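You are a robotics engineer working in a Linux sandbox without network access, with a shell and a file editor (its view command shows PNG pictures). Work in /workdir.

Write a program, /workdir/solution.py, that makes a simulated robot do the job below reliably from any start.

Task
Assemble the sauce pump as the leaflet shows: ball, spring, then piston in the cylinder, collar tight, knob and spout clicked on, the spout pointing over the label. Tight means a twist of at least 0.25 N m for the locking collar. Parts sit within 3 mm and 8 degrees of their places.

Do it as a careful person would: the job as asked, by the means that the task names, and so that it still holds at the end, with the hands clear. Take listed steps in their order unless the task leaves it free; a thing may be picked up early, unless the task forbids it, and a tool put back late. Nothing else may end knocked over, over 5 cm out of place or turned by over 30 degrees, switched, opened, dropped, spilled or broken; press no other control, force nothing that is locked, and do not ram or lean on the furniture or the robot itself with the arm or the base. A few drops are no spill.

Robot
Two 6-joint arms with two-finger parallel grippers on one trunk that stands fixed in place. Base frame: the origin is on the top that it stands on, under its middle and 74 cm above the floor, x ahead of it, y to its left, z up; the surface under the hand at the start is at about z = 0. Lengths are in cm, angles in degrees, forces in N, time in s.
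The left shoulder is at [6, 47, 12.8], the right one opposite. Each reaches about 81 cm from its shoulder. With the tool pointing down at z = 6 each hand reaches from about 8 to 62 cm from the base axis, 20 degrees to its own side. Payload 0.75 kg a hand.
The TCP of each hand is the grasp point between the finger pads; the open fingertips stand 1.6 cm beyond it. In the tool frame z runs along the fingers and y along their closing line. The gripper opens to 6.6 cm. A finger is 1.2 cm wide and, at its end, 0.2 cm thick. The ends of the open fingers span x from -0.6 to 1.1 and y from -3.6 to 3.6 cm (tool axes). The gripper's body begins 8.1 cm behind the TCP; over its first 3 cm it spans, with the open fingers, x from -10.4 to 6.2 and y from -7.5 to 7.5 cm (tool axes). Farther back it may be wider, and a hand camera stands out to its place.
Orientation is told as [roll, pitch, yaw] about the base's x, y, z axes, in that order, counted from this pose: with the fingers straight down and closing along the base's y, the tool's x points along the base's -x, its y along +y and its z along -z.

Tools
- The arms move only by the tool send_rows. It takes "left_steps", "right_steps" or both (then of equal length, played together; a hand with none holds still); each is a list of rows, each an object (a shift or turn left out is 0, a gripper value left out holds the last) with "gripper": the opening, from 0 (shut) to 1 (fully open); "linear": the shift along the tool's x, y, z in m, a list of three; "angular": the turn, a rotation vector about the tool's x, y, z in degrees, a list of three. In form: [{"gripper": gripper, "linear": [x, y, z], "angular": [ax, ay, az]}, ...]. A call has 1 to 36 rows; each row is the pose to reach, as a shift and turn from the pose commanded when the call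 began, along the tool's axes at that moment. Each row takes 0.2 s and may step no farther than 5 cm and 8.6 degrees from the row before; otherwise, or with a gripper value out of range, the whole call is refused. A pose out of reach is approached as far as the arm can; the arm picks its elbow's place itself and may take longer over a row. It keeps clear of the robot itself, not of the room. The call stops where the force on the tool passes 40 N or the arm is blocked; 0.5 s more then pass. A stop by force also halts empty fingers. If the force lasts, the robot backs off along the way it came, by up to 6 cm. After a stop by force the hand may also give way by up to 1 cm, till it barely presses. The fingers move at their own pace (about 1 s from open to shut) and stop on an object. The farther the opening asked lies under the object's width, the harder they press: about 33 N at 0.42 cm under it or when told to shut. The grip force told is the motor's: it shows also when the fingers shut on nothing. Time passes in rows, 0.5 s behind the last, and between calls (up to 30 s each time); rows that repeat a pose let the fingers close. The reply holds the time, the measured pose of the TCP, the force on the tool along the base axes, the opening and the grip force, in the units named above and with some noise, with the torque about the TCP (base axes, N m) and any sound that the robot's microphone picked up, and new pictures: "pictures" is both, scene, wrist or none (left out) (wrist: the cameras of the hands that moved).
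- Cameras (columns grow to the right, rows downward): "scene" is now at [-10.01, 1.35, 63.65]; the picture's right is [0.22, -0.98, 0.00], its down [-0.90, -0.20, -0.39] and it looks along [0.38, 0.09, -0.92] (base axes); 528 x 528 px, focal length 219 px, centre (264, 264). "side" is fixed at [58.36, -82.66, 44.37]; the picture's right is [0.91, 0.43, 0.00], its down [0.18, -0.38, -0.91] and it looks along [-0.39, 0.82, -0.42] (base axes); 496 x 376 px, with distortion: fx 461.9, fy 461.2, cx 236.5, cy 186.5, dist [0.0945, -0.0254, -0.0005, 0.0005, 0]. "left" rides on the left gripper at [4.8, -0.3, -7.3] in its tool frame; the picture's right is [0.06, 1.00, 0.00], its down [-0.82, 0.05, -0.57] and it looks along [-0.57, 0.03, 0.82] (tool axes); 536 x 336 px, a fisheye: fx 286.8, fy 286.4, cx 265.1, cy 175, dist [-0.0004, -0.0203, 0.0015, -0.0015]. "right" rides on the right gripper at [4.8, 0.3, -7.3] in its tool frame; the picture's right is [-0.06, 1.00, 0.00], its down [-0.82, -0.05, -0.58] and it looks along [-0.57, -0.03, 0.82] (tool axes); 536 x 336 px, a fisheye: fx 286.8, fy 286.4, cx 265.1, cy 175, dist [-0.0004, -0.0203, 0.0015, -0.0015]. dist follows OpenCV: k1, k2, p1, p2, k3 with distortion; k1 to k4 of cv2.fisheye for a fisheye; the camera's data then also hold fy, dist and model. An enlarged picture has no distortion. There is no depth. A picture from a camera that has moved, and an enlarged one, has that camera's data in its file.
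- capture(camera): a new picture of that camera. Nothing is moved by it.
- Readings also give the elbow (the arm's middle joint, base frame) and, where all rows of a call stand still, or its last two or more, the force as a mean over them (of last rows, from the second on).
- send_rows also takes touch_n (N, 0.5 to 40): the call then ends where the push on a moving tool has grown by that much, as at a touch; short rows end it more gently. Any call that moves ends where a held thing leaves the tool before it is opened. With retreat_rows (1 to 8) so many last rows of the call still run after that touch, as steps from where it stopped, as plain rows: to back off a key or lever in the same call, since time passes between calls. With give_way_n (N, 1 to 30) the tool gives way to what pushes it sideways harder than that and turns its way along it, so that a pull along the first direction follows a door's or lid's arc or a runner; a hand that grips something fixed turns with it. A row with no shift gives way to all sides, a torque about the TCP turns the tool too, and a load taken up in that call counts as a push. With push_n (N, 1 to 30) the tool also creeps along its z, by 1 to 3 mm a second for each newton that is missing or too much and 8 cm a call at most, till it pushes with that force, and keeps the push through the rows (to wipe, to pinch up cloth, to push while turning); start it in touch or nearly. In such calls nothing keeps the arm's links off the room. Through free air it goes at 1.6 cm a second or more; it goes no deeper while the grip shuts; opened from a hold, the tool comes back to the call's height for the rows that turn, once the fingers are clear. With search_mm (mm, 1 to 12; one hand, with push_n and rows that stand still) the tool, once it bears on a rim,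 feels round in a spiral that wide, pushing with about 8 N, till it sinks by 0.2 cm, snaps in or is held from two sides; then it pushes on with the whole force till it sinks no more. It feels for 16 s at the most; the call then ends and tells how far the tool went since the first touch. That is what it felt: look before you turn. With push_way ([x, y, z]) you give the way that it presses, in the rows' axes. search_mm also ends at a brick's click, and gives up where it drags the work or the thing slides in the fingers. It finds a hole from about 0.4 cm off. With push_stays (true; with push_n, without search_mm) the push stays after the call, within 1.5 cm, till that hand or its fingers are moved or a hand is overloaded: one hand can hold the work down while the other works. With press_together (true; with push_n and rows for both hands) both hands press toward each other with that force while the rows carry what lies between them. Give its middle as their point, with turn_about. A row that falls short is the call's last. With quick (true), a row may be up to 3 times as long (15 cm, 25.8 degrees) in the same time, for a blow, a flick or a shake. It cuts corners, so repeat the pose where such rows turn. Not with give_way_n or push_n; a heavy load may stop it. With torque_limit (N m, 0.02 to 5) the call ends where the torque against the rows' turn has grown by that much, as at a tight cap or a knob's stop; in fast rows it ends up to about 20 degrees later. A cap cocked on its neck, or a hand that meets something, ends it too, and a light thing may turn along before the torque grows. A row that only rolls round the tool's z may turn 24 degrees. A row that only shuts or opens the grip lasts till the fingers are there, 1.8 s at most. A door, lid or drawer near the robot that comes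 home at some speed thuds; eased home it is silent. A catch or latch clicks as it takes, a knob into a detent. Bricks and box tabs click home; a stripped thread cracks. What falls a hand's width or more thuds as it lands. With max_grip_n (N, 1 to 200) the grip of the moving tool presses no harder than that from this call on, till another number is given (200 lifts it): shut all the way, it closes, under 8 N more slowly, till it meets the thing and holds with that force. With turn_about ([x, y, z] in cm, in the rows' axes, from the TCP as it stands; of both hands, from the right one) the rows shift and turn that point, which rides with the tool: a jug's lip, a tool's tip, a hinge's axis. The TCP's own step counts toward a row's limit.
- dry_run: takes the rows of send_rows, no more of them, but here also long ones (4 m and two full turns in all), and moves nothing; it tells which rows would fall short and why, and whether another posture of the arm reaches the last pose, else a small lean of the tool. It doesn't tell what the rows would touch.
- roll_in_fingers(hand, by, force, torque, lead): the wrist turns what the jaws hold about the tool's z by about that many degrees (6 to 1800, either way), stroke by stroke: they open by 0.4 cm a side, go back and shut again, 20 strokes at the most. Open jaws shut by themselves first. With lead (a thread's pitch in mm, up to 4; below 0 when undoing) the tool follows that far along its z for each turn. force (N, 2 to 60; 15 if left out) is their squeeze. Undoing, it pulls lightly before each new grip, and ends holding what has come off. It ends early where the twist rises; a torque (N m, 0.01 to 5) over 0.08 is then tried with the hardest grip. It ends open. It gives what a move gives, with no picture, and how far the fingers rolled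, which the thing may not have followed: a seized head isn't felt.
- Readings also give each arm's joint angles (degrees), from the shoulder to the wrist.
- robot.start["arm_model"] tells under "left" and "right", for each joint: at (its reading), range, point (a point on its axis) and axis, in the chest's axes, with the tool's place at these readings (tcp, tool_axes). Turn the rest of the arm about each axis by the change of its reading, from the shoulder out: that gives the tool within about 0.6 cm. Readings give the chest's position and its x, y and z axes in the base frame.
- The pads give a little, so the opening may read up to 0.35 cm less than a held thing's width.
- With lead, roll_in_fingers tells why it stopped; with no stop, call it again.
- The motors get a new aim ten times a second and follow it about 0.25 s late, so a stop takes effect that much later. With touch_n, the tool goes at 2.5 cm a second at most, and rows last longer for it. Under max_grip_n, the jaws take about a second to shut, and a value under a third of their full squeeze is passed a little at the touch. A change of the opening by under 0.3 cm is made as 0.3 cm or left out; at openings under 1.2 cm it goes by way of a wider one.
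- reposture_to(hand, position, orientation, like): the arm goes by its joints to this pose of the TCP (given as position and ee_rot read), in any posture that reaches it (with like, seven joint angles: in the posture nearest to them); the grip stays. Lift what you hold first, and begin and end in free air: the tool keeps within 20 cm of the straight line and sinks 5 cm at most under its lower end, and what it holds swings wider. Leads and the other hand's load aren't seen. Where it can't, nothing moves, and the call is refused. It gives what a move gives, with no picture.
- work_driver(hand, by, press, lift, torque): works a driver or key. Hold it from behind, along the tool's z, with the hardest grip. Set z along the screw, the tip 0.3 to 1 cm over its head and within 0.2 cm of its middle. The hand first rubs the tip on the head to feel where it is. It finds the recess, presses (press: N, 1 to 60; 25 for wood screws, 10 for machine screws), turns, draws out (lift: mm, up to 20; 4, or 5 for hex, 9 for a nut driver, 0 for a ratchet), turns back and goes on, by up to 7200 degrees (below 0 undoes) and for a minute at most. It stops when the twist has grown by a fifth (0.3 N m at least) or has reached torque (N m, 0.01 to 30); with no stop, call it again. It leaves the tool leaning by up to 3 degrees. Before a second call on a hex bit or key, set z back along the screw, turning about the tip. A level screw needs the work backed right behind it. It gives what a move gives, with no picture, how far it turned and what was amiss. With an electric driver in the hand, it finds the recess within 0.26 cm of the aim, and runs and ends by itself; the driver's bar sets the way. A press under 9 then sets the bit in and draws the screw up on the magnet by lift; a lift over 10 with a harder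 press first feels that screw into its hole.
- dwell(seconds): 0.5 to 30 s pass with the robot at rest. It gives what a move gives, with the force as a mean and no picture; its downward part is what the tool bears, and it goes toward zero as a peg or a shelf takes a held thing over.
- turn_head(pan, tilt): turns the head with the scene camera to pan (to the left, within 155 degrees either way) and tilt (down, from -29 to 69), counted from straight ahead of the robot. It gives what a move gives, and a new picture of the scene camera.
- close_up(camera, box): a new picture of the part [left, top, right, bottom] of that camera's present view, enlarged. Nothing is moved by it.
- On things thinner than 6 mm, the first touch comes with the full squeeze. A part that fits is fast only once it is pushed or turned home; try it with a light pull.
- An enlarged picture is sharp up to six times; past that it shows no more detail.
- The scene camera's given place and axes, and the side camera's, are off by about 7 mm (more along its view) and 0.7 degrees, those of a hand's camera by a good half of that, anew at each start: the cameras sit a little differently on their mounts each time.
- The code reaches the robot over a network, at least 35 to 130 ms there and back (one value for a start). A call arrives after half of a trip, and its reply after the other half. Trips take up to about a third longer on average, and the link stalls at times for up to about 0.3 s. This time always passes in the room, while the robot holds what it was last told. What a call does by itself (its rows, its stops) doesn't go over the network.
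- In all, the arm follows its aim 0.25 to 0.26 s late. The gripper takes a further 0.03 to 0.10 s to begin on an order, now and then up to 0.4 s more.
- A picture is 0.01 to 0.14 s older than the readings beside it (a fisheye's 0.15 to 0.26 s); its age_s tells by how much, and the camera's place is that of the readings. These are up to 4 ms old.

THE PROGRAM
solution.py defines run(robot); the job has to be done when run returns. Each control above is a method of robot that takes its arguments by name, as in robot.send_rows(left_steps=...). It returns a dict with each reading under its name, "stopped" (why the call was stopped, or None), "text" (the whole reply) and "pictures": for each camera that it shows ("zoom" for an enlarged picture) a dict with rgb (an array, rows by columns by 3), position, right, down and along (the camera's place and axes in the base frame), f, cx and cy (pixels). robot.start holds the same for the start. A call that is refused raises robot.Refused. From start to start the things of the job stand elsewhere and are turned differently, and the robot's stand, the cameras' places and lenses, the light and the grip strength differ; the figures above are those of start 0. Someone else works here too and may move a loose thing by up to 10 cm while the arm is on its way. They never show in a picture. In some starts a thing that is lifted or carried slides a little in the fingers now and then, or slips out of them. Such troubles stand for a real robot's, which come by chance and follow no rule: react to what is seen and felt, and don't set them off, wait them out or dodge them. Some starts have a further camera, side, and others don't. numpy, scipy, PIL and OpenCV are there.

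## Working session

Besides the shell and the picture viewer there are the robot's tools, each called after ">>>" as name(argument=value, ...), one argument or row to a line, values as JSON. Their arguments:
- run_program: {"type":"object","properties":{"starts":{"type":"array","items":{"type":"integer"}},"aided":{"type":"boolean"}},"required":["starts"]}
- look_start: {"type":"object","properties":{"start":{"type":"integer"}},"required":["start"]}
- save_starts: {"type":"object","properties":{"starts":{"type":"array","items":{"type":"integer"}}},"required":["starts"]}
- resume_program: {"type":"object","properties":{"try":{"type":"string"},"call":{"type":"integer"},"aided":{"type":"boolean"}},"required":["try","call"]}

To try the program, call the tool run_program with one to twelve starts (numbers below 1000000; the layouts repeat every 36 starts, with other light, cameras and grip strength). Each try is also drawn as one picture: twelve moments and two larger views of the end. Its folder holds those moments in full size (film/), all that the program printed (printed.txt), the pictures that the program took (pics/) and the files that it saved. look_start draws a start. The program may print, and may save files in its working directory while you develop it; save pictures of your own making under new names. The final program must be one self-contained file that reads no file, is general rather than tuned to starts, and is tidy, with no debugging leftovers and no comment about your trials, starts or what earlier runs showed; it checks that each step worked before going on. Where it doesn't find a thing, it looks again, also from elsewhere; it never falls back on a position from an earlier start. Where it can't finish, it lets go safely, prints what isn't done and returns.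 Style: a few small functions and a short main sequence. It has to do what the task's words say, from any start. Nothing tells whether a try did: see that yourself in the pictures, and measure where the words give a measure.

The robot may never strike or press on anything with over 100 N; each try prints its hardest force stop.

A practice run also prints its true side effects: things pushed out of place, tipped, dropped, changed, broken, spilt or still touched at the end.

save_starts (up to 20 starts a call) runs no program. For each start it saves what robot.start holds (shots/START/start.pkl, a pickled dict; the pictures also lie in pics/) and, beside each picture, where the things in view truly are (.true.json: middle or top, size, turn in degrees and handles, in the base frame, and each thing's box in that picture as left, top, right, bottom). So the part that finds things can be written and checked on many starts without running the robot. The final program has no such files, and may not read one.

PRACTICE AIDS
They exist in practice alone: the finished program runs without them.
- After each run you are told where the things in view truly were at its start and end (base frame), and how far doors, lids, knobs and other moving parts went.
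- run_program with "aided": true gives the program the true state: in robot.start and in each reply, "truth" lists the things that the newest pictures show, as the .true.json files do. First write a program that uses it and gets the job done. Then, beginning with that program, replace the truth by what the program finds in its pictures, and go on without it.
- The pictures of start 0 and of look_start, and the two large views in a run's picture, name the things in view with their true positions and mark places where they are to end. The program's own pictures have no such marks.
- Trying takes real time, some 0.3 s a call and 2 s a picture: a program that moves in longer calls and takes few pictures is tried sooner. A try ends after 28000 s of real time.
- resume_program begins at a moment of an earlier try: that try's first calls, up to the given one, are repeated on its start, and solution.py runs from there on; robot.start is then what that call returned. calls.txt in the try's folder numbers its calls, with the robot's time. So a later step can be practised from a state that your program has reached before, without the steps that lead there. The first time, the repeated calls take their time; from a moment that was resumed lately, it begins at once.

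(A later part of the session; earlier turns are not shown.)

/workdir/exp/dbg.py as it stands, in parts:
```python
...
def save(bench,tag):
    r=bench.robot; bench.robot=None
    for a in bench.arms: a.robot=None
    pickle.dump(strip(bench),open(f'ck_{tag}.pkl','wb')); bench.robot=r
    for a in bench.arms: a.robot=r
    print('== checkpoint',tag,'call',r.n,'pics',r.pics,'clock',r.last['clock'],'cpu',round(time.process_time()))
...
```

```bash
cd /workdir && cat exp/dbg.py exp/common.py exp/m1.py exp/c2.py exp/c3.py exp/s2.py exp/s3.py exp/s4.py exp/d1.py mos.py tf.py tr.py
```

```text
import pickle, time, os, sys, traceback
np.set_printoptions(precision=2,suppress=True,linewidth=170)
TN={'sauce pump stand':'stand','sauce jar':'jar','pump lid':'lid','pump cylinder':'cylinder','valve ball':'ball','pump spring':'spring','pump piston':'piston','locking collar':'collar','plunger knob':'knob','pump spout':'spout','leaflet':'leaflet'}
class Spy:
    def __init__(s,robot): s.r=robot; s.start=robot.start; s.Refused=robot.Refused; s.truth={}; s.n=0; s.pics=0; s.eat(robot.start); s.last=robot.start
    def eat(s,r):
        for t in r.get('truth') or []:
            if t['name'] in TN: s.truth[TN[t['name']]]=t
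    def __getattr__(s,k):
        f=getattr(s.r,k)
        def g(**kw):
            r=f(**kw); s.n+=1; s.pics+=len(r.get('pictures') or {})
            if r.get('pictures'): s.eat(r)
            if 'clock' in r: s.last=r
            odd={a:b for a,b in r.items() if not(a.startswith(('left','right','chest','head')) or a in('text','clock','truth','pictures','arm_model','taken') or 'times;' in a or a.startswith(('stops so','stopped in'))) and b is not None}
            if odd: print('   !',s.n,k,odd)
            return r
        return g
HALF=dict(stand=4.25,jar=4.3,lid=1.55,cylinder=5.4,ball=0.8,spring=2.4,piston=3.9,collar=1.4,knob=1.35)
def centre(b): return apply(b.T,(0,-2.9,3.25) if b.name=='spout' else (0,0,HALF.get(b.name,0)))
LOOKS=[]
_look=look; _fit=fit; LAST={}
def fit(views,bodies,others=(),reach=0.6):
    r=_fit(views,bodies,others,reach)
    LAST['fit']=(views,bodies,[v.trace(b,[*bodies,*others])[1] for v in views[:1] for b in bodies]); return r
def snapshot(arm):
    return dict(q=arm.q.copy(),error=arm.error.copy(),cover=arm.cover.copy())
def look(bench,arm,*groups,**kw):
    h0=arm.hand.T.copy(); t0=time.process_time(); bodies=[b for g in groups for b in g]
    pre=strip(bench); pre.pop('start'); pre['arms']=None; pre['hands']={a.name:(a.hand.T.copy(),a.width) for a in bench.arms}; LAST.clear(); hs=arm.doubt()
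    r=_look(bench,arm,*groups,**kw); k=len(LOOKS); LOOKS.append(1)
    if not LAST: print(' look',k,'nothing in view'); return r
    v=LAST['fit'][0][0]; pic=dict(v.picture); pic['rgb']=cv2.imencode('.png',v.rgb)[1]
    pickle.dump(dict(pre=pre,arm=arm.name,pic=pic,local=v.local,doubt=hs,groups=[[b.name for b in g] for g in groups],truth=dict(bench.robot.truth),ok=bool(r),kw=kw),open(f'look{k:03d}.pkl','wb'))
    views,bs,U=LAST['fit']; im=views[0].rgb.copy()
    for j,uv in enumerate(U):
        for u in uv: cv2.circle(im,tuple(np.rint(u*16).astype(int).tolist()),8,[(255,0,255),(255,255,0),(0,255,255),(255,128,0)][j%4],-1,cv2.LINE_AA,4)
    cv2.imwrite(f'look{k:03d}.jpg',im[...,::-1],[1,90])
    tr=bench.robot.truth
    print(f' look{k} #{bench.robot.n} {arm.name[0]} {"ok" if r else "FAIL"} hand{offset(h0,arm.hand.T)} {time.process_time()-t0:.1f}s',' '.join(f'{b.name}:{b.match:.2f}/{b.seen}'+(f'{centre(b)-tr[b.name]["centre"]} t{angle(b.T[:3,2],UP):.0f}/{tr[b.name]["tilt"]}' if b.name in tr else '') for b in bodies))
    return r
def from_truth(bench):
    for n,t in bench.robot.truth.items():
        c=np.array(t['centre'],float)
        if n=='leaflet': bench.fixtures.append(Body(n,[Block([(x,y,z) for x in(-21,21) for y,z in((-9.7,0),(9.7,0),(4.5,26.5),(9.7,26.5))])],frame(c*[1,1,0],turn(z=t['yaw'])))); continue
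        if n=='spout': R=turn(z=t['yaw']+180)@turn(y=-t['tilt']); T=frame(c-R@[0,-2.9,3.25],R)
        else: T=frame(c-HALF[n]*UP,turn(z=t['yaw']))
        bench.things[n]=Body(n,MODELS[n],T,ON_TABLE,step=0.25 if n in('stand','jar','lid') else 0.15)
        if n=='ball': bench.things['rack']=Body('rack',MODELS['rack'],frame(c*[1,1,0],turn(z=-90)),ON_TABLE,step=0.3)
def save(bench,tag):
    r=bench.robot; bench.robot=None
    for a in bench.arms: a.robot=None
    pickle.dump(strip(bench),open(f'ck_{tag}.pkl','wb')); bench.robot=r
    for a in bench.arms: a.robot=r
    print('== checkpoint',tag,'call',r.n,'pics',r.pics,'clock',r.last['clock'],'cpu',round(time.process_time()))
def strip(bench):
    nm=lambda b: None if b is None else next((a.name for a in bench.arms if a.hand is b),b.name)
    return dict(things={n:(b.local,b.spread,nm(b.parent),b.step) for n,b in bench.things.items()},fixtures=[(b.name,b.T) for b in bench.fixtures],
      arms=[dict(error=a.error,cover=a.cover,way=a.way,lens_shift=a.lens_shift,lens=a.lens,mount=a.mount,shoulder=a.shoulder,links=a.links,load=nm(a.load),limits=a.limits) for a in bench.arms],start=START.get('s'))
START={}
def restore(robot,path):
    d=pickle.load(open(path,'rb')); now=robot.start; robot.start=d['start']; START['s']=d['start']; bench=Bench(robot)
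    for n,(T,sp,par,step) in d['things'].items(): bench.things[n]=Body(n,MODELS[n],T,sp,step=step)
    look_up={**bench.things,**{a.name:a.hand for a in bench.arms},None:None}
    for n,(T,sp,par,step) in d['things'].items(): bench[n].parent=look_up[par]
    for n,T in d['fixtures']:
        if n=='leaflet': bench.fixtures.append(Body(n,[Block([(x,y,z) for x in(-21,21) for y,z in((-9.7,0),(9.7,0),(4.5,26.5),(9.7,26.5))])],T))
    for a,s in zip(bench.arms,d['arms']): a.__dict__.update(s); a.load=look_up[s['load']]; a.q=None; a.note(now)
    return bench
_send=Arm.send; VERB=[False]
MV=open('moves.txt','w')
def torques(arm):
    r=arm.reply; F=np.array(r[arm.name+'_ft_force']); M=np.array(r[arm.name+'_ft_torque']); e,w,t=arm.chain(arm.q); ax=e[:3,1]
    return np.array([(np.cross((t[:3,3]-p)/100,F)+M)@a for p,a in ((arm.shoulder,UP),(arm.shoulder,ax),(e[:3,3],ax))])
def send(self,path,**o):
    T=self.true(path[-1]); q0=self.q; r=_send(self,path,**o)
    line=f'    #{self.robot.n} {self.name[0]} {sys._getframe(2).f_code.co_name} rows{len(path)} miss{offset(T,self.hand.T)} z{self.hand.p[2]:.2f} F{r[self.name+"_ft_force"]} tau{torques(self)} ask{(path[-1]-q0)[:3]} got{(self.q-q0)[:3]} w{self.width}'
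    print(line,file=MV,flush=True)
    if VERB[0]: print(line)
    return r
Arm.send=send
def refind(bench,n):
    for a in bench.arms: bench.park(a)
    bench.robot.turn_head(pan=0,tilt=60); keep=dict(bench.things); fx=list(bench.fixtures); from_truth(bench); keep[n]=bench[n]; bench.things=keep; bench.fixtures=fx
def tr(bench,*ns): print('   truth',{k:(v['centre'],v['yaw'],v['tilt']) for k,v in bench.robot.truth.items() if k in ns})
def get(bench,n):
    for attempt in range(3):
        part=bench[n]; t0=time.process_time(); _,_,entry,low,_=SEATS[n]
        arm,grip=plan(bench,part,raised(seats(bench,n),low),entry-low); print('==',n,arm.name,'tilt',angle(grip[0][:3,2],-UP),grip[0][2,0].round(2),arm.aim(part.T@grip[0]),time.process_time()-t0)
        try: pick(bench,arm,part,grip); return arm,grip
        except Trouble as e: print(e); refind(bench,n)
def do(bench,n):
    robot=bench.robot; arm,grip=get(bench,n); part=bench[n]; host=bench[SEATS[n][0]]
    print('width',arm.width,'in hand',offset(part.local,inv(grip[0]))); print('left',insert(bench,arm,part),robot.n)
    release(bench,arm,grip[2],host); arm.move(arm.hand.T@back(5))
    if n in ('ball','spring'):
        part.T=seats(bench,n)[0]; bench.travel(arm,viewpoint(bench,arm,apply(host.T,(0,0,10.8)),UP,14)[0]); look(bench,arm,lineage(host))
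    else:
        part.T=raised(part.T,seats(bench,n)[0][2,3]-part.p[2]); part.spread=spread(0.25,2.5); look(bench,arm,lineage(part)); print('   seat',part.local[:3,3]-SEATS[n][1],angle(part.local[:3,2],UP))
    part.spread=spread(0.05,0.4); tr(bench,n,'stand')
    save(bench,n)
def begin(robot):
    robot=Spy(robot); START['s']=robot.start
    bench=Bench(robot)
    for a in bench.arms: look_at_fingers(a); print(a.name,a.lens_shift)
    for a in bench.arms: bench.park(a)
    robot.turn_head(pan=0,tilt=60); from_truth(bench)
    for a in bench.arms: get_bearings(bench,a); print(a.error)
    save(bench,'cal'); return bench
def push(arm,n,rows=3,**o):
    p0=arm.hand.T.copy(); t0=arm.reply['clock']
    r=arm.note(arm.robot.send_rows(**{arm.name+'_steps':[{'linear':[0,0,0]}]*rows},push_n=n,push_way=(arm.hand.T[:3,:3].T@-UP).tolist(),**o))
    print('  push',n,rows,offset(p0,arm.hand.T),'z',arm.hand.p[2].round(2),'F',r[arm.name+'_ft_force'],r.get(arm.name+'_mean force'),torques(arm),round(r['clock']-t0,1),r['stopped']); return r
def renew(bench,names):
    for n in names:
        b=bench[n]; b.parent=bench[SEATS[n][0]]; b.local=frame(SEATS[n][1],turn(z=round(yaw_of(b.local)/180)*180 if n in('jar','lid') else 0)); b.spread=spread([0.05,0.05,0.02],[0.1,0.1,0.4])
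    bench['lid'].spread=spread([0.2,0.2,0.02],[0.1,0.1,2])
    for a in bench.arms[::-1]:
        a.cover=a.cover+np.eye(13)*0.3**2
        bench.travel(a,viewpoint(bench,a,bench['lid'].p,UP,27)[0]); look(bench,a,lineage(bench['lid'])+[bench[n] for n in names if n in('collar','piston','knob')],margin=2)
    bench['lid'].spread=spread([0.05,0.05,0.02],[0.1,0.1,0.4])
def run(robot):
    bench=begin(robot)
    for n in ('jar','lid','cylinder','ball','spring','piston'): do(bench,n)
def roll(arm,by,step,dz=0,**o):
    n=int(np.ceil(abs(by)/step)); q0=arm.q[5]; p0=arm.hand.p.copy(); t0=arm.reply['clock']
    r=arm.note(arm.robot.send_rows(**{arm.name+'_steps':[{'linear':[0,0,dz/100*(k+1)/n],'angular':[0,0,by*(k+1)/n]} for k in range(n)]},**o))
    print('  roll',by,'got',round(arm.q[5]-q0,1),'q',arm.q[5].round(),arm.hand.p-p0,'F',r[arm.name+'_ft_force'],'M',r[arm.name+'_ft_torque'],'w',arm.width,r[arm.name+'_gripper_force'],round(r['clock']-t0,1),r['stopped']); return r
def run(robot):
    robot=Spy(robot); bench=restore(robot,'/workdir/runs/023_start7/ck_over.pkl'); arm=bench.arms[1]; part=bench['collar']
    for k in range(9):
        arm.grip(6.2); 
        while arm.q[5]>-95: roll(arm,max(-100-arm.q[5],-170),20)
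        arm.grip(0,15)
        for j in range(2): 
            r=roll(arm,100,10,0.07,torque_limit=0.3,pictures='wrist'); tr(bench,'collar','lid')
            if r['stopped']: break
        if r['stopped']: break
    for t in (0.1,0.2,0.3,0.4,0.6):
        r=roll(arm,24,2,0,torque_limit=t,pictures='wrist'); tr(bench,'collar','lid','stand'); r=arm.note(robot.dwell(seconds=0.5)); print(r['right_ft_torque'])
    save(bench,'tight')
def run(robot):
    robot=Spy(robot); bench=restore(robot,'/workdir/runs/024_start7/ck_tight.pkl'); arm=bench.arms[1]
    arm.grip(6.6); arm.move(arm.hand.T@back(8))
    renew(bench,('jar','lid','cylinder','ball','spring','piston','collar'))
    arm,grip=get(bench,'knob'); part=bench['knob']; VERB[0]=True
    print('width',arm.width,'in hand',offset(part.local,inv(grip[0]))); print('left',insert(bench,arm,part,'piston'),robot.n)
    look(bench,arm,held(arm)+lineage(bench['lid'])); tr(bench,'knob','piston')
    save(bench,'knob_on')
    for n,o in ((3,{}),(3,dict(search_mm=3)),(8,{}),(12,{}),(16,{}),(20,{}),(25,{})):
        r=push(arm,n,8 if not o else 3,pictures='wrist',**o); tr(bench,'knob','piston')
    save(bench,'knob_in')
_tube=Body('t',MODELS['spout'][1:],np.eye(4))
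def _free(G,op):
    b=hand_balls(op); return (_tube.gap(apply(G,b[:,:3]))-b[:,3]).min()
GRIPS['spout']=[g for g in grips((0,0,2.15),1.9,3.6,0.5,(0,180),range(-80,81,5)) if _free(g[0],1.9)>0.1]
SEATS['spout']=('lid',(*PORT,0.65),1.25,0,ANY_WAY)
def run(robot):
    print([(round(angle(g[0][:3,2],-UP)),g[0][:3,2].round(1).tolist(),g[0][2,0].round(1)) for g in GRIPS['spout']])
    robot=Spy(robot); bench=restore(robot,'/workdir/runs/025_start7/ck_knob_in.pkl'); arm=bench.arms[0]
    release(bench,arm,6.0,bench['piston']); arm.move(arm.hand.T@back(8))
    SEATS['spout']=('lid',(*PORT,0.65),1.25,0,(0,))
    print(plan(bench,bench['spout'],seats(bench,'spout'),1.25))
    SEATS['spout']=('lid',(*PORT,0.65),1.25,0,range(-135,136,15))
    arm,grip=get(bench,'spout'); part=bench['spout']; VERB[0]=True
    save(bench,'spout_held')
    print('width',arm.width,'in hand',offset(part.local,inv(grip[0]))); print('left',insert(bench,arm,part),robot.n)
    look(bench,arm,held(arm)+lineage(bench['lid'])); tr(bench,'spout','lid'); print(offset(bench['lid'].T,part.T), inv(bench['lid'].T)@part.T)
    save(bench,'spout_on')
    for n,o in ((3,{}),(3,dict(search_mm=3)),(8,{}),(12,{}),(16,{}),(20,{})):
        r=push(arm,n,8 if not o else 3,pictures='wrist',**o); tr(bench,'spout','lid')
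        if r.get('heard'): break
    look(bench,arm,held(arm)+lineage(bench['lid'])); print(inv(bench['lid'].T)@part.T)
    save(bench,'spout_in')
SEATS['spout']=('lid',(*PORT,0.65),1.25,0,ANY_WAY)
def run(robot):
    robot=Spy(robot); bench=restore(robot,'/workdir/runs/026_start7/ck_spout_in.pkl'); arm=bench.arms[1]; part=bench['spout']
    for n,o in ((25,{}),(30,{})):
        r=push(arm,n,8,pictures='wrist',**o); tr(bench,'spout','lid')
        if r.get('heard'): break
    push(arm,2,8)
    release(bench,arm,3.6,bench['lid']); arm.move(arm.hand.T@back(5)); look(bench,arm,[part]+lineage(bench['lid'])); tr(bench,'spout','lid')
    save(bench,'spout_free')
    for a in bench.arms:
      for az in (90,270):
        for yaw in (0,):
            G=grips((0,0,5.6),1.04,3,0.5,(az,),(0,))[0][0]
            T=part.T@G; E=frame(apply(bench['lid'].T,(*PORT,0.65)),bench['lid'].T[:3,:3])@G
            print(a.name,az,a.aim(T),a.aim(E),a.room(np.array([T,E]),bench.around(part),3))
SEATS['spout']=('lid',(*PORT,0.65),1.25,0,ANY_WAY)
def roll(arm,by,step,dz=0,**o):
    n=int(np.ceil(abs(by)/step)); q0=arm.q[5]; p0=arm.hand.p.copy(); t0=arm.reply['clock']
    r=arm.note(arm.robot.send_rows(**{arm.name+'_steps':[{'linear':[0,0,dz/100*(k+1)/n],'angular':[0,0,by*(k+1)/n]} for k in range(n)]},**o))
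    print('  roll',by,'got',round(arm.q[5]-q0,1),'q',arm.q[5].round(),arm.hand.p-p0,'F',r[arm.name+'_ft_force'],'M',r[arm.name+'_ft_torque'],'w',arm.width,r[arm.name+'_gripper_force'],round(r['clock']-t0,1),r['stopped']); return r
def run(robot):
    robot=Spy(robot); bench=restore(robot,'/workdir/runs/027_start7/ck_spout_free.pkl'); arm=bench.arms[1]; part=bench['spout']; lid=bench['lid']
    part.T=frame(apply(lid.T,(*PORT,0.8)),turn(z=yaw_of(part.T))); part.spread=spread(0.1,[0.5,0.5,4])
    G=grips((0,0,5.3),1.04,3,0.7,(90,),(0,))[0][0]@frame((0.2,0,0))
    arm.move(raised(arm.hand.T,10))
    bench.travel(arm,part.T@G@back(6)); arm.grip(3)
    look(bench,arm,lineage(lid)+[part]); tr(bench,'spout','lid')
    arm.move(part.T@G@back(2.5),0.15); look(bench,arm,lineage(lid)+[part]); sink(arm,part.T@G); print(arm.grip(0))
    save(bench,'top')
    for k in range(6):
        roll(arm,-15,5,pictures='wrist'); tr(bench,'spout','lid')
    save(bench,'turned')
    for n,o in ((3,{}),(8,{}),(12,{}),(16,{}),(20,{}),(25,{})):
        r=push(arm,n,8,pictures='wrist',**o); tr(bench,'spout','lid')
        if r.get('heard'): break
    save(bench,'pushed')
def enc(p): p=dict(p); p['rgb']=cv2.imencode('.png',p['rgb'])[1]; return p
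def run(robot):
    robot=Spy(robot); START['s']=robot.start
    bench=Bench(robot)
    for a in bench.arms: look_at_fingers(a)
    for a in bench.arms: bench.park(a)
    out=dict(scene=enc(robot.turn_head(pan=0,tilt=60)['pictures']['scene']),tiles=[],hand=[])
    for top in (132,264):
        for left in (0,132,264,396): out['tiles'].append(enc(robot.close_up(camera='scene',box=[left,top,left+132,top+132])['pictures']['zoom']))
    out['truth']=dict(robot.truth)
    pickle.dump(out,open('d.pkl','wb'))
from dev import *
def mosaic(path):
    d=pickle.load(open(path,'rb')); T=[dict(t,rgb=cv2.imdecode(t['rgb'],1)) for t in d['tiles']]
    return dict(T[0],rgb=np.vstack([np.hstack([t['rgb'] for t in T[k:k+4]]) for k in (0,4)])),d
if __name__=='__main__':
    p,d=mosaic(sys.argv[1]); print(p['rgb'].shape,[(t['f'],t['cx'],t['cy']) for t in d['tiles']],d['scene']['f'])
    Image.fromarray(p['rgb']).save('v.png')
from mos import *
import time
HALF=dict(stand=4.25,jar=4.3,lid=1.55,cylinder=5.4,ball=0.8,spring=2.4,piston=3.9,collar=1.4,knob=1.35,leaflet=13.2)
def one(path):
    p,d=mosaic(path); v=View(p,Body('h',[],camT(p)),np.eye(4)); s=int(path.split('start')[1].split('/')[0])%36
    import tr; T={NAMES[k]:t for k,t in tr.truth(s).items() if k in NAMES}
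    drum=lambda r,h: Lathe([(0,0),(r,0),(r,h),(0,h)])
    fx=[Body("post", [drum(6,3),Tube([(0,0,0),(-12,0,45)],3.5)], np.eye(4))]+[Body("foot", [drum(12.3,1.5),drum(8.5,15),box((-20,0),(-6,6),(0,10)),Tube([(0,0,12.8),(-4,0,39)],4.5)], frame((6,y,0))) for y in (47,-47)]
    F=Finder(v,fx); o=f'{s}: '; B=[]
    for n in LOOKS:
        t0=time.process_time(); b=F.find(n,2.0 if n=='ball' else 0); dt=time.process_time()-t0
        if b is None: o+=f'{n} NONE | '; continue
        F.explain(b); B.append(b)
        if n=='stand':
            v.mount.spread=spread(0.9,0.7); h0=v.T; fit([v],B[1:],B[:1]); v.mount.spread=None; o+=f'HEAD{offset(h0,v.T)} {[round(x.match,2) for x in B[1:]]}'
        if n=='spout': pickle.dump((v.T,[(x.name,x.T) for x in B]),open(path[:-5]+'found.pkl','wb'))
        t=T.get(n if n!='rack' else 'ball'); c=b.p if n=='rack' else b.middle; e=np.linalg.norm((c-t['centre'])[:2])
        ye=wrap(yaw_of(b.T)-t['yaw'],180 if n in('stand','jar') else 360) if n in('stand','jar','lid','leaflet','rack') else angle(b.T[:3,2],UP)-t['tilt']
        o+=f'{n[:3]} {b.score:.2f}'+(f' E{e:.1f}' if e>2.8 else '')+(f' A{ye:.0f}' if abs(ye)>3 else '')+(f' {dt:.0f}s' if dt>3 else '')+f'/{max([r for m,L in DEBUG if m==n for r,q in L if np.linalg.norm(q-b.middle[:2])>3],default=0):.2f} | '; (print(n,DEBUG) if e>2.8 else 0); DEBUG.clear()
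    print(o,flush=True); return fitted(v,B[2:],B[:2],900,0.4,0.02),fitted(v,[b for b in B if b.name=='spout'] or B,B,200)
if __name__=='__main__':
    from multiprocessing import Pool
    R=Pool(2).map(one,sys.argv[1:],1); tile([r[1] for r in R],6); tile([r[0] for r in R[:4]],2,out='v0.png')
import json,glob,pickle
def truth(s):
    d={}
    for f in glob.glob(f'shots/{s}/pics/*.true.json'):
        for t in json.load(open(f))['things']: d[t['name']]=t
    return d
if __name__=='__main__':
    for s in range(36):
        d=truth(s); st=pickle.load(open(f'shots/{s}/start.pkl','rb'))
        print(s, list(st['pictures']), st['head pan, tilt'], st['pictures']['scene']['position'], st['pictures']['scene']['f'], st['chest position'], st['left_position'], st['right_position'])
        for n in ["sauce pump stand","sauce jar","pump lid","pump cylinder","valve ball","pump spring","pump piston","locking collar","plunger knob","pump spout","leaflet"]+[k for k in d if k not in ["sauce pump stand","sauce jar","pump lid","pump cylinder","valve ball","pump spring","pump piston","locking collar","plunger knob","pump spout","leaflet"]]:
            t=d.get(n)
            print('    ',n, None if t is None else (t['centre'],t['size'],t['yaw'],t['tilt'],t['foot_top_z']))
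```

```bash
cd /workdir && cat dev.py relook.py mont.py; ls runs; ls runs/029_start5; cat shots/5/pics/000_scene.true.json | head -60
```

```text
import glob,pickle,json,sys,os
def load(extra=''):
    src=''.join(open(f).read() for f in sorted(glob.glob('/workdir/src/[0-9]*.py')))
    open('/tmp/built.py','w').write(src)
    g={}; exec(compile(src,'/tmp/built.py','exec'),g); return g
globals().update({k:v for k,v in load().items() if not k.startswith('__')})
from PIL import Image
NAMES={'sauce pump stand':'stand','sauce jar':'jar','pump lid':'lid','pump cylinder':'cylinder','valve ball':'ball','pump spring':'spring','pump piston':'piston','locking collar':'collar','plunger knob':'knob','pump spout':'spout','leaflet':'leaflet'}
def camT(pic):
    R=np.column_stack([pic['right'],pic['down'],pic['along']]); u,s,vt=np.linalg.svd(R)
    return frame(pic['position'],u@vt)
def fitted(view,bodies,others=(),size=320,step=None,margin=0.08):
    U=[view.trace(b,[*bodies,*others],step)[1] for b in bodies]; A=np.vstack(U)
    if not len(A): return cv2.resize(view.rgb,(size,size))
    c=(A.min(0)+A.max(0))/2; k=size/(np.ptp(A,axis=0).max()*(1+2*margin)+6)
    M=np.array([[k,0,size/2-k*c[0]],[0,k,size/2-k*c[1]]]); im=cv2.warpAffine(view.rgb,M,(size,size),flags=cv2.INTER_CUBIC)
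    for j,uv in enumerate(U):
        for u in uv*k+M[:,2]: cv2.circle(im,tuple(np.rint(u*16).astype(int).tolist()),6,[(255,0,255),(255,255,0),(0,255,255),(255,128,0)][j%4],-1,cv2.LINE_AA,4)
    return im
def overlay(view,bodies,others=(),scale=1,crop=False,step=None):
    im=cv2.resize(view.rgb,None,fx=scale,fy=scale,interpolation=cv2.INTER_CUBIC); U=[]
    for b in bodies:
        P,uv,n=view.trace(b,[*bodies,*others],step); U.append(uv)
        for u in (uv+0.5)*scale-0.5: cv2.circle(im,tuple(np.rint(u*16).astype(int).tolist()),12,(255,0,255),-1,cv2.LINE_AA,4)
    if crop and len(np.vstack(U)):
        U=np.vstack(U); a=np.maximum((U.min(0)-12)*scale,0).astype(int); b=((U.max(0)+12)*scale).astype(int); im=im[a[1]:b[1],a[0]:b[0]]
    return im
def tile(ims,cols=3,size=None,out='/workdir/v.png',labels=None):
    if size: ims=[cv2.resize(i,None,fx=size/max(i.shape[:2]),fy=size/max(i.shape[:2]),interpolation=cv2.INTER_AREA if max(i.shape[:2])>size else cv2.INTER_CUBIC) for i in ims]
    h=max(i.shape[0] for i in ims); w=max(i.shape[1] for i in ims); rows=(len(ims)+cols-1)//cols
    M=np.zeros((rows*h,cols*w,3),np.uint8)
    for k,i in enumerate(ims):
        M[k//cols*h:k//cols*h+i.shape[0],k%cols*w:k%cols*w+i.shape[1]]=i
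        if labels: cv2.putText(M,str(labels[k]),(k%cols*w+3,k//cols*h+12),0,0.42,(255,255,0),1,cv2.LINE_AA)
    Image.fromarray(M).save(out)
np.set_printoptions(precision=2,suppress=True,linewidth=170)
def rectify(view,T,xr,yr,k=60,grid=1.0):
    """plane spanned by T's first two axes; x right, y up"""
    xs=np.arange(xr[0],xr[1],1/k); ys=np.arange(yr[1],yr[0],-1/k); X,Y=np.meshgrid(xs,ys)
    uv=view.project(apply(T,np.stack([X,Y,0*X],-1))).astype(np.float32)
    im=cv2.remap(view.rgb,uv,None,cv2.INTER_CUBIC); o=im.copy()
    for x in np.arange(np.ceil(xr[0]),xr[1],grid): u=int(round((x-xr[0])*k)); cv2.line(o,(u,0),(u,im.shape[0]),(255,255,0),1); cv2.putText(im,f'{x:g}',(u+2,12),0,0.4,(255,255,255)); cv2.putText(o,f'{x:g}',(u+2,12),0,0.4,(255,255,255))
    for y in np.arange(np.ceil(yr[0]),yr[1],grid): u=int(round((yr[1]-y)*k)); cv2.line(o,(0,u),(im.shape[1],u),(255,255,0),1); cv2.putText(im,f'{y:g}',(2,u-2),0,0.4,(255,255,255)); cv2.putText(o,f'{y:g}',(2,u-2),0,0.4,(255,255,255))
    return cv2.addWeighted(im,0.65,o,0.35,0)
def loadpic(path):
    p=json.load(open(path[:-4]+'.json')); p={k:(np.array(v) if isinstance(v,list) else v) for k,v in p.items()}; p['rgb']=np.array(Image.open(path).convert('RGB')); return p
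def rotm(rpy): return Rotation.from_euler('xyz',rpy,degrees=True).as_matrix()@TOOL_DOWN
from dev import *
import dev
def loadlook(path,G=None):
    G=G or vars(dev)
    d=pickle.load(open(path,'rb')); pre=d['pre']; pic=dict(d['pic']); pic['rgb']=cv2.imdecode(pic['rgb'],1)
    B=G['Body']; hands={n:B('hand',G['fingers'](w),T.copy(),step=0.15) for n,(T,w) in pre['hands'].items()}
    things={n:B(n,G['MODELS'][n],T.copy(),sp,step=st) for n,(T,sp,par,st) in pre['things'].items()}
    lu={**things,**hands,None:None}
    for n,(T,sp,par,st) in pre['things'].items(): things[n].parent=lu[par]
    hand=hands[d['arm']]; hand.spread=d['doubt']
    view=G['View'](pic,hand,d['local']); groups=[[things[n] for n in g] for g in d['groups']]
    bodies=[b for g in groups for b in g]; P=np.vstack([b.corners() for b in bodies])
    others=[hand]+[t for t in things.values() if t.gap(P).min()<10]
    return view,groups,bodies,others,d
def redo(path,G=None,jit=None):
    G=G or vars(dev)
    view,groups,bodies,others,d=loadlook(path,G)
    if jit is not None: view.mount.T=nudged(view.mount.T,np.linalg.cholesky(view.mount.spread)@jit)
    for g in groups: G['slide'](view,g,others)
    G['fit']([view],bodies,others)
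    return view,bodies,others,d
import sys,glob
from PIL import Image, ImageDraw
def mont(files,cols=3,scale=1.0,out='v.png'):
    ims=[Image.open(f).convert('RGB') for f in files]
    w=max(i.width for i in ims); h=max(i.height for i in ims)
    rows=(len(ims)+cols-1)//cols
    M=Image.new('RGB',(w*cols,h*rows))
    for k,(i,f) in enumerate(zip(ims,files)):
        ImageDraw.Draw(i).text((3,3),f.split('/')[-1],fill=(255,255,0))
        M.paste(i,((k%cols)*w,(k//cols)*h))
    if scale!=1: M=M.resize((int(M.width*scale),int(M.height*scale)),Image.LANCZOS)
    M.save(out)
if __name__=='__main__':
    mont(sys.argv[3:],int(sys.argv[1]),float(sys.argv[2]))
002_start1
004_start0
005_start0
006_start0
007_start0
008_start3
008_start7
009_start7
010_start7
011_start3
011_start7
012_start19
013_start7
014_start13
014_start7
015_start7
016_start7
017_start7
018_start7
019_start13
019_start3
019_start7
020_start7
021_start7
022_start7
023_start7
024_start7
025_start7
026_start7
027_start7
028_start7
029_start0
029_start1
029_start10
029_start11
029_start2
029_start3
029_start4
029_start5
029_start6
029_start7
029_start8
029_start9
calls.txt
d.pkl
film
film.png
found.pkl
moves.txt
pics
printed.txt
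solution.py
{"time_s": 0.0, "things": [{"name": "sauce pump stand", "centre": [22.0, 4.6, 4.3], "size": [10.8, 14.4, 8.5], "yaw": -167.0, "tilt": 0, "foot_top_z": [0.0, 8.5], "box": [231, 238, 284, 287]}, {"name": "sauce jar", "centre": [16.7, -21.2, 4.3], "size": [10.0, 13.6, 8.6], "yaw": 157.0, "tilt": 0, "foot_top_z": [0.0, 8.6], "box": [316, 254, 379, 310]}, {"name": "pump lid", "centre": [27.3, 24.3, 1.6], "size": [10.4, 14.0, 3.1], "yaw": 114.0, "tilt": 0, "foot_top_z": [0.0, 3.1], "box": [180, 231, 219, 273]}, {"name": "pump cylinder", "centre": [40.1, -22.4, 5.4], "size": [3.6, 3.6, 10.8], "yaw": 5.0, "tilt": 0, "foot_top_z": [0.0, 10.8], "box": [334, 200, 353, 229]}, {"name": "valve ball", "centre": [28.5, -28.0, 2.8], "size": [1.6, 1.6, 1.6], "yaw": -90.0, "tilt": 0, "foot_top_z": [2.0, 3.6]}, {"name": "pump spring", "centre": [12.2, -35.4, 2.4], "size": [2.1, 2.1, 4.8], "yaw": -23.0, "tilt": 0, "foot_top_z": [0.0, 4.8], "box": [388, 296, 404, 308]}, {"name": "pump piston", "centre": [28.3, -7.3, 3.9], "size": [2.1, 2.1, 7.8], "yaw": -35.0, "tilt": 0, "foot_top_z": [0.0, 7.8], "box": [292, 239, 300, 256]}, {"name": "locking collar", "centre": [6.5, 32.1, 1.4], "size": [5.0, 5.0, 2.8], "yaw": 85.0, "tilt": 0, "foot_top_z": [0.0, 2.8], "box": [147, 302, 169, 322]}, {"name": "plunger knob", "centre": [34.6, 43.2, 1.4], "size": [4.0, 4.0, 2.7], "yaw": 30.0, "tilt": 0, "foot_top_z": [0.0, 2.7], "box": [141, 223, 154, 235]}, {"name": "pump spout", "centre": [25.8, -34.4, 1.4], "size": [1.9, 7.7, 6.5], "yaw": 113.0, "tilt": 43, "foot_top_z": [-3.2, 6.0], "box": [374, 250, 392, 274]}, {"name": "leaflet", "centre": [54.1, -24.8, 13.3], "size": [42.0, 19.3, 26.5], "yaw": -88.0, "tilt": 0, "foot_top_z": [0.0, 26.5], "box": [285, 115, 438, 216]}]}
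```

```bash
cd /workdir && export OMP_NUM_THREADS=1 && python3 mos.py runs/029_start5/d.pkl && python3 -c "
from PIL import Image
i=Image.open('v.png'); print(i.size); i.resize((1600,800)).save('v.png')"
```

```text
(1056, 2112, 3) [(905.9, 1056.0, 528.0), (905.9, 528.0, 528.0), (905.9, 0.0, 528.0), (905.9, -528.0, 528.0), (905.9, 1056.0, 0.0), (905.9, 528.0, 0.0), (905.9, 0.0, 0.0), (905.9, -528.0, 0.0)] 226.5
(2112, 1056)
```

View /workdir/v.png

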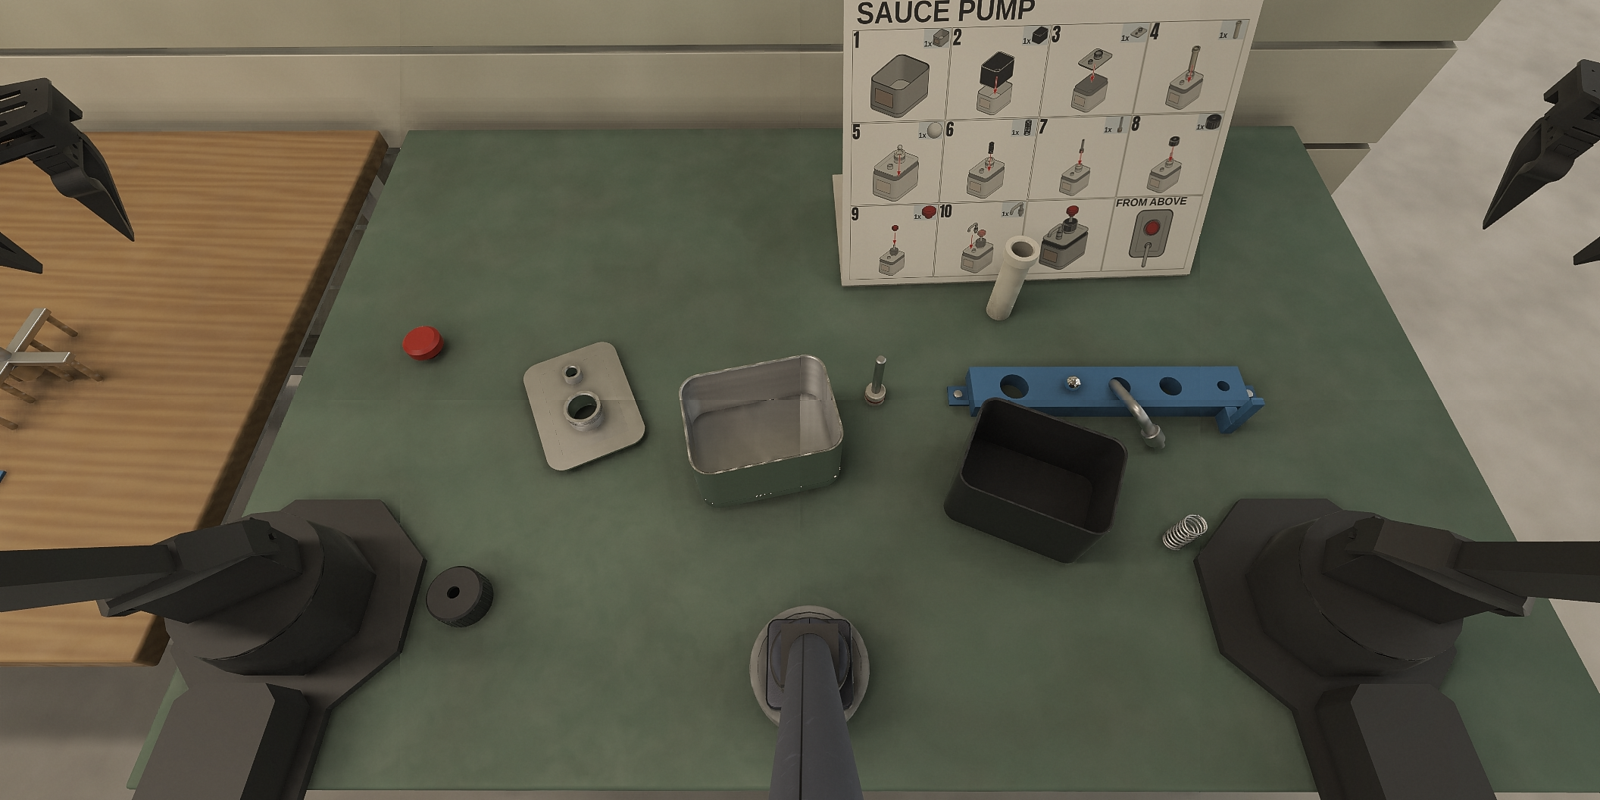

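```bash
cd /workdir && grep -n "sink" runs/019_start3/moves.txt | awk '{$1="";print}' | sed -E 's/tau\[[^]]*\]//; s/ask.*w/w/; s/ +/ /g' | cut -c1-110 | head -120
```

```text
grep: runs/019_start3/moves.txt: No such file or directory
```

```bash
cd /workdir && cat runs/019_start3/printed.txt | cut -c1-220 | head -70
```

```text
left [-0.57  0.01  0.33]
right [-0.25  0.03 -0.12]
 look0 #13 l ok hand[ 0.01  0.7   0.11  2.48  1.33 -1.37] 0.2s lid:0.88/256[-0.03  0.01 -0.  ] t0/0
 look1 #16 l ok hand[-0.12  0.11  0.3  -0.11  0.18 -0.09] 0.2s jar:0.73/166[-0.01 -0.02 -0.01] t0/0
 look2 #19 l ok hand[-0.06 -0.08 -0.04  0.01  0.39  0.04] 0.2s stand:0.96/177[-0.03  0.08 -0.  ] t0/0
[-0.37 -0.11  0.28  1.22  2.78  0.12 -0.34  0.13 -0.14  0.12  0.92 -0.18 -0.06]
 look3 #28 r ok hand[ 0.65 -0.02 -0.08 -1.13 -1.25  4.68] 0.2s rack:0.87/280
 look4 #32 r ok hand[-0.51  0.62 -0.02  0.71 -1.86  0.54] 0.2s stand:0.96/176[ 0.01 -0.13 -0.  ] t0/0
 look5 #34 r ok hand[-0.02  0.11  0.02  0.04 -0.16  0.2 ] 0.2s jar:0.85/177[-0.02 -0.02 -0.01] t0/0
[ 1.18  0.01 -0.07 -3.82 -2.56 -4.19 -0.02 -0.02 -0.21 -0.12 -0.93  0.29 -0.18]
== checkpoint cal call 34 pics 7 clock 82.5 cpu 2
== jar right tilt 10.000000000649868 -0.17 [ 68.13  53.3   41.66  10.44  80.22 -37.72] 0.032293650000000174
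 look6 #38 r ok hand[ 0.05  0.03 -0.08  0.17  0.34 -0.  ] 0.2s jar:0.76/247[-0.02  0.04 -0.01] t0/0
 look7 #40 r ok hand[-0.    0.04  0.03  0.24 -0.47 -0.04] 0.2s jar:0.70/214[ 0.07  0.1  -0.06] t0/0
width 0.13 in hand [ 0.09  0.1   0.33 -0.17  0.2  -0.47]
 look8 #51 r ok hand[-0.22  0.06  0.17  0.65  0.12 -0.04] 0.2s stand:0.76/144[ 0.17 -0.06 -0.  ] t0/0 jar:0.71/103[-0.12 -0.03  0.2 ] t2/1
 look9 #60 r ok hand[-0.04  0.04  0.    0.28  0.04 -0.2 ] 0.2s jar:0.69/103[-0.11  0.08  0.21] t1/1 stand:0.65/59[ 0.16 -0.03 -0.  ] t0/0
left 3.6299213955734206 67
 look10 #71 r ok hand[-0.03 -0.09 -0.1  -0.25  0.09 -0.01] 0.2s jar:0.74/105[0.24 0.08 0.22] t3/0 stand:0.95/47[0.12 0.21 0.  ] t0/0
   seat [ 0.26 -0.1   0.12] 3.2239102593890747
   truth {'stand': ([27.3, -7.4, 4.3], -78.0, 0), 'jar': ([27.2, -7.3, 5.7], -77.0, 0)}
== checkpoint jar call 71 pics 12 clock 125.8 cpu 4
== lid left tilt 20.000000000314866 -0.34 [-54.79   0.65 135.05  28.15  37.35 -89.84] 0.04847512999999992
 look11 #82 l ok hand[-0.04 -0.04  0.02 -0.15  0.03 -0.08] 0.2s lid:0.76/212[0.06 0.29 0.  ] t0/0
 look12 #85 l ok hand[-0.01  0.01  0.03 -0.03  0.02 -0.09] 0.1s lid:0.75/198[ 0.06  0.31 -0.01] t0/0
width 3.68 in hand [-0.06 -0.    0.03  0.09 -0.2  -0.22]
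 look13 #96 l ok hand[ 0.11 -0.22  0.2  -0.64 -0.88 -1.15] 0.3s jar:0.69/42[ 0.29 -0.11  0.22] t3/0 stand:0.74/9[0.15 0.07 0.  ] t0/0 lid:0.70/176[ 0.08 -0.26  0.52] t1/0
 look14 #102 l ok hand[ 0.04 -0.06  0.05 -0.    0.    0.  ] 0.2s lid:0.73/177[-0.01 -0.22  0.63] t0/1 jar:0.00/0[ 0.29 -0.11  0.22] t3/0 stand:0.00/0[0.15 0.07 0.  ] t0/0
left 0.8898967108569877 107
 look15 #110 l ok hand[ 0.19  0.07 -0.33  0.41  0.38  0.24] 0.2s lid:0.70/201[ 0.01 -0.14  0.37] t3/3 jar:0.94/17[ 0.11 -0.18  0.26] t3/0 stand:0.00/0[-0.02  0.01  0.02] t0/0
   seat [0.   0.25 0.37] 5.04521491661424
   truth {'stand': ([27.3, -7.4, 4.3], -78.0, 0), 'lid': ([27.5, -7.1, 11.2], -74.0, 3)}
== checkpoint lid call 110 pics 17 clock 186.4 cpu 8
== cylinder right tilt 20.000000000314866 -0.34 [44.63 41.9  58.6   6.14 63.16 -4.3 ] 0.14945022999999935
 look16 #121 r ok hand[ 0.03 -0.14 -0.21 -0.68  0.1   0.12] 0.2s cylinder:0.82/341[-0.01 -0.01  0.  ] t0/0
 look17 #125 r ok hand[ 0.06  0.   -0.03 -0.02 -0.01  0.01] 0.2s cylinder:0.84/356[-0.01 -0.03  0.  ] t0/0
width 3.41 in hand [ 0.14 -0.08  0.25  0.12  0.13 -0.17]
 look18 #136 r ok hand[ 0.05  0.02  0.07  0.11 -0.17  0.17] 0.5s lid:0.82/152[-0.01 -0.13  0.36] t3/3 jar:0.67/24[ 0.12 -0.17  0.26] t3/0 stand:0.48/39[0.06 0.02 0.01] t0/0 cylinder:0.80/358[ 0.01 -0.03  0.21] t1/1
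 look19 #141 r ok hand[ 0.1  -0.03 -0.04 -0.08  0.02 -0.03] 0.4s cylinder:0.81/356[-0.   -0.12  0.22] t1/1 lid:0.93/67[-0.05 -0.12  0.37] t3/3 jar:0.00/0[ 0.09 -0.15  0.26] t3/0 stand:0.00/0[0.03 0.04 0.01] t0/0
left 9.130975883156022 145
 look20 #149 r FAIL hand[ 0.06  0.    0.   -0.01  0.   -0.  ] 0.4s cylinder:0.17/186[ 1.72  1.65 -7.98] t0/28 lid:0.99/48[-0.05 -0.12  0.37] t3/3 jar:0.00/0[ 0.09 -0.15  0.26] t3/0 stand:0.00/0[0.03 0.04 0.01] t0/0
   seat [-0.05 -0.21  0.01] 3.2823360906943675
   truth {'stand': ([27.3, -7.4, 4.3], -78.0, 0), 'cylinder': ([27.7, -8.3, 17.0], -88.0, 28)}
== checkpoint cylinder call 149 pics 22 clock 244.4 cpu 12
== ball right tilt 0.00011459665254114654 0.0 [ 37.45  12.89 115.4    3.77  54.83  -2.25] 0.34317874999999987
 look21 #153 r ok hand[ 0.04 -0.03  0.28  0.09 -0.12  0.02] 0.1s ball:0.70/68[ 0.22  0.03 -0.02] t0/0
 look22 #155 r ok hand[ 0.04 -0.04 -0.06 -0.01 -0.01  0.01] 0.1s ball:0.75/68[ 0.22  0.04 -0.02] t0/0
   ! 163 send_rows {'stopped': 'stopped in row 1 (right hand): the force on the tool passed its limit at 49 N (the readings are from after the stop); the commanded pose is now the measured one', 'stops so far': '1, the h
the right arm was stopped: stopped in row 1 (right hand): the force on the tool passed its limit at 49 N (the readings are from after the stop); the commanded pose is now the measured one
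   ! 164 send_rows {'stops so far': '1, the hardest at 49 N'}
   ! 165 send_rows {'stops so far': '1, the hardest at 49 N'}
   ! 166 send_rows {'stops so far': '1, the hardest at 49 N'}
   ! 167 send_rows {'stops so far': '1, the hardest at 49 N'}
   ! 168 turn_head {'stops so far': '1, the hardest at 49 N'}
== ball right tilt 0.00011459665254114654 0.0 [ 37.48  13.31 115.58   3.78  54.42  -2.2 ] 0.29794928899999995
   ! 169 send_rows {'stops so far': '1, the hardest at 49 N'}
   ! 170 send_rows {'stops so far': '1, the hardest at 49 N'}
   ! 171 send_rows {'stops so far': '1, the hardest at 49 N'}
   ! 172 send_rows {'stops so far': '1, the hardest at 49 N'}
 look23 #173 r ok hand[ 0.02  0.01  0.17  0.08 -0.05 -0.01] 0.1s ball:0.69/68[ 0.29  0.1  -0.01] t0/0
   ! 174 send_rows {'stops so far': '1, the hardest at 49 N'}
 look24 #175 r ok hand[ 0.06 -0.02 -0.04  0.01 -0.01 -0.  ] 0.1s ball:0.73/68[ 0.28  0.09 -0.01] t0/0
   ! 176 send_rows {'stops so far': '1, the hardest at 49 N'}
   ! 177 send_rows {'stops so far': '1, the hardest at 49 N'}
   ! 178 send_rows {'stops so far': '1, the hardest at 49 N'}
   ! 179 send_rows {'stops so far': '1, the hardest at 49 N'}
   ! 180 send_rows {'stops so far': '1, the hardest at 49 N'}
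   ! 181 send_rows {'stops so far': '1, the hardest at 49 N'}
   ! 182 send_rows {'stopped': 'stopped in row 1 (right hand): the force on the tool passed its limit at 40 N (the readings are from after the stop); the commanded pose is now the measured one', 'stops so far': '2, the h
the right arm was stopped: stopped in row 1 (right hand): the force on the tool passed its limit at 40 N (the readings are from after the stop); the commanded pose is now the measured one
```

```bash
cd /workdir && ls runs/*/moves.txt; for r in 025 026; do grep -E "sink|move " runs/${r}_start7/moves.txt | sed -E 's/tau\[[^]]*\]//; s/ask.*w/w/; s/ +/ /g' | cut -c1-110 | head -45; done
```

```text
runs/020_start7/moves.txt
runs/021_start7/moves.txt
runs/022_start7/moves.txt
runs/023_start7/moves.txt
runs/024_start7/moves.txt
runs/025_start7/moves.txt
runs/026_start7/moves.txt
runs/027_start7/moves.txt
runs/028_start7/moves.txt
runs/029_start0/moves.txt
runs/029_start1/moves.txt
runs/029_start10/moves.txt
runs/029_start11/moves.txt
runs/029_start2/moves.txt
runs/029_start3/moves.txt
runs/029_start4/moves.txt
runs/029_start5/moves.txt
runs/029_start6/moves.txt
runs/029_start7/moves.txt
runs/029_start8/moves.txt
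runs/029_start9/moves.txt
 #2 r move rows6 miss[ 0.05 -0.11 -0.64 -0.98 0.27 -0.08] z20.81 F[-5.6, -18.9, -9.4] w6.58
 #34 l move rows2 miss[ 0.06 -0.32 0.34 -0.18 -0.42 -0.44] z5.64 F[1.6, -1.8, 5.5] w6.0
 #35 l move rows1 miss[-0.03 -0.03 -0.08 -0.07 -0.18 0.04] z5.22 F[0.5, -3.0, 5.8] w6.0
 #37 l move rows1 miss[-0.01 -0.05 0.08 -0.14 -0.1 0.06] z4.26 F[1.5, -2.8, 5.6] w6.0
 #38 l move rows1 miss[ 0.01 0.1 0.01 -0.03 0.14 0.14] z3.43 F[1.2, -1.9, 5.5] w6.0
 #39 l sink rows1 miss[-0.03 0.13 -0.14 0.11 0.28 0.12] z2.91 F[-6.4, 3.8, 2.5] w6.0
 #40 l sink rows1 miss[ 0.19 0.02 0.02 -0.19 -0.34 -0.05] z2.69 F[2.7, -2.7, 5.4] w6.0
 #42 l move rows3 miss[-0.14 0.05 -0.8 0.41 0.65 0.16] z5.81 F[-0.9, 0.8, -9.3] w3.88
 #43 l move rows1 miss[-0.05 -0.04 0.05 0.21 0.38 -0.26] z6.66 F[0.1, 1.9, -7.9] w3.88
 #49 l move rows2 miss[-0.19 -0.36 -0.88 1.02 0.43 -0.09] z22.32 F[7.0, -20.3, 6.2] w3.88
 #50 l move rows1 miss[ 0.01 0.06 0.09 0.1 -0.11 -0.08] z23.29 F[7.3, -20.2, 6.3] w3.88
 #51 l move rows1 miss[ 0.04 0.11 0.1 -0.1 0.12 -0.17] z22.52 F[7.2, -20.1, 6.8] w3.88
 #52 l sink rows1 miss[ 0.13 0.03 0.03 -0.19 -0.03 0.31] z22.00 F[1.0, -2.7, 1.6] w3.88
 #53 l sink rows1 miss[ 0.02 0.02 0.28 -0.03 -0.15 0.01] z21.99 F[1.9, -4.1, 2.6] w3.88
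 #54 l sink rows1 miss[-0.06 -0.01 0.19 -0.11 -0.09 0.02] z21.90 F[3.6, -5.8, 4.7] w3.88
 #55 l sink rows1 miss[-0.08 0.01 -0. -0.06 -0.01 -0.01] z21.65 F[2.4, -7.0, 6.6] w3.88
 #56 l sink rows1 miss[-0.07 -0.01 -0.1 0.03 -0.07 0.11] z21.30 F[1.7, -7.0, 5.7] w3.88
 #58 l move rows1 miss[-0.11 -0.05 -0.12 0.29 0.2 0.06] z20.91 F[6.3, -16.9, 4.9] w3.88
 #59 l move rows1 miss[-0.07 -0.06 -0.31 0.03 0.14 0.03] z20.72 F[6.4, -19.9, 6.0] w3.88
 #60 l move rows1 miss[ 0.08 0. -0.11 0.02 0.14 0.03] z20.92 F[-2.0, 0.8, -8.2] w3.88
 #61 l sink rows1 miss[ 0.1 0.05 0.28 0.01 -0.09 -0.19] z20.45 F[7.6, -17.9, 5.7] w3.88
 #62 l sink rows1 miss[ 0.02 0.01 0.47 -0.61 -0.14 -0.14] z20.41 F[8.0, -17.4, 8.1] w3.88
 #2 l move rows6 miss[ 0.29 -0.22 -2.22 2.47 0.95 -0. ] z21.46 F[-1.5, 1.3, -7.0] w6.04
 #3 l move rows2 miss[-0.01 0.1 0.02 0.15 -0.06 0.19] z23.70 F[1.4, 0.2, -5.3] w6.04
 #14 r move rows3 miss[ 0.29 -0.1 0.05 -0.09 -0.1 0.03] z4.66 F[2.3, 0.8, 5.8] w3.59
 #15 r move rows1 miss[-0.05 0.09 -0.11 0.21 0.02 -0.21] z4.50 F[9.1, 5.5, -4.0] w3.59
 #17 r move rows1 miss[ 0.23 -0.14 0.05 0.07 -0.35 -0.04] z3.59 F[2.4, 0.1, 6.0] w3.59
 #18 r move rows1 miss[ 0.08 0.01 -0.01 -0.07 0.3 0.25] z2.82 F[2.6, -0.6, 6.4] w3.59
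 #19 r sink rows1 miss[-0.11 -0.02 -0.07 -0.17 0.44 -0.03] z2.40 F[10.3, 3.3, -3.4] w3.59
 #20 r sink rows1 miss[-0.02 0.06 0.1 0.15 -0.31 -0.02] z2.24 F[3.1, 1.6, 6.0] w3.59
 #21 r sink rows1 miss[ 0.05 0.07 0.04 0.19 -0.44 0.03] z2.03 F[1.9, 0.8, 7.3] w3.59
 #23 r move rows3 miss[-0.26 -0.19 -0.2 -0.38 0.38 -0.14] z5.77 F[-0.5, 0.3, -9.4] w1.77
 #31 r move rows2 miss[ 0.08 -0. 0.12 -0.25 0.4 -0.41] z16.31 F[-11.6, -10.6, -0.6] w1.77
 #32 r move rows1 miss[-0.04 -0.02 0.07 0.14 0.01 0.46] z15.77 F[-2.9, -3.2, 2.2] w1.77
 #33 r sink rows1 miss[ 0.03 0.05 0.14 0.32 -0.5 0.2 ] z15.37 F[2.7, 1.6, 4.4] w1.77
 #34 r sink rows1 miss[-0.01 0.03 0.08 0.01 -0.17 0.03] z15.11 F[2.5, 2.8, 3.6] w1.77
 #35 r sink rows1 miss[-0.04 0.02 -0.06 -0.1 0.08 -0.11] z14.80 F[2.5, 1.8, 4.9] w1.77
 #37 r move rows1 miss[-0. -0.02 -0.11 -0.17 0.68 -0.47] z14.17 F[-14.1, -10.1, -0.5] w1.77
 #38 r sink rows1 miss[-0.03 -0.1 0.13 -0.35 0.18 0.52] z13.43 F[-9.5, -9.3, 1.6] w1.77
 #39 r sink rows1 miss[ 0.05 0.12 0.28 0.39 -0.21 0.36] z13.22 F[-0.3, -1.8, 7.0] w1.77
 #40 r sink rows1 miss[-0.02 0.11 -0.16 0.16 -0.13 -0.39] z12.66 F[2.1, 2.6, 5.3] w1.77
 #41 r sink rows1 miss[-0.01 0.09 0.1 0.43 -0.24 -0.24] z12.51 F[-3.9, -0.2, 3.5] w1.77
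```

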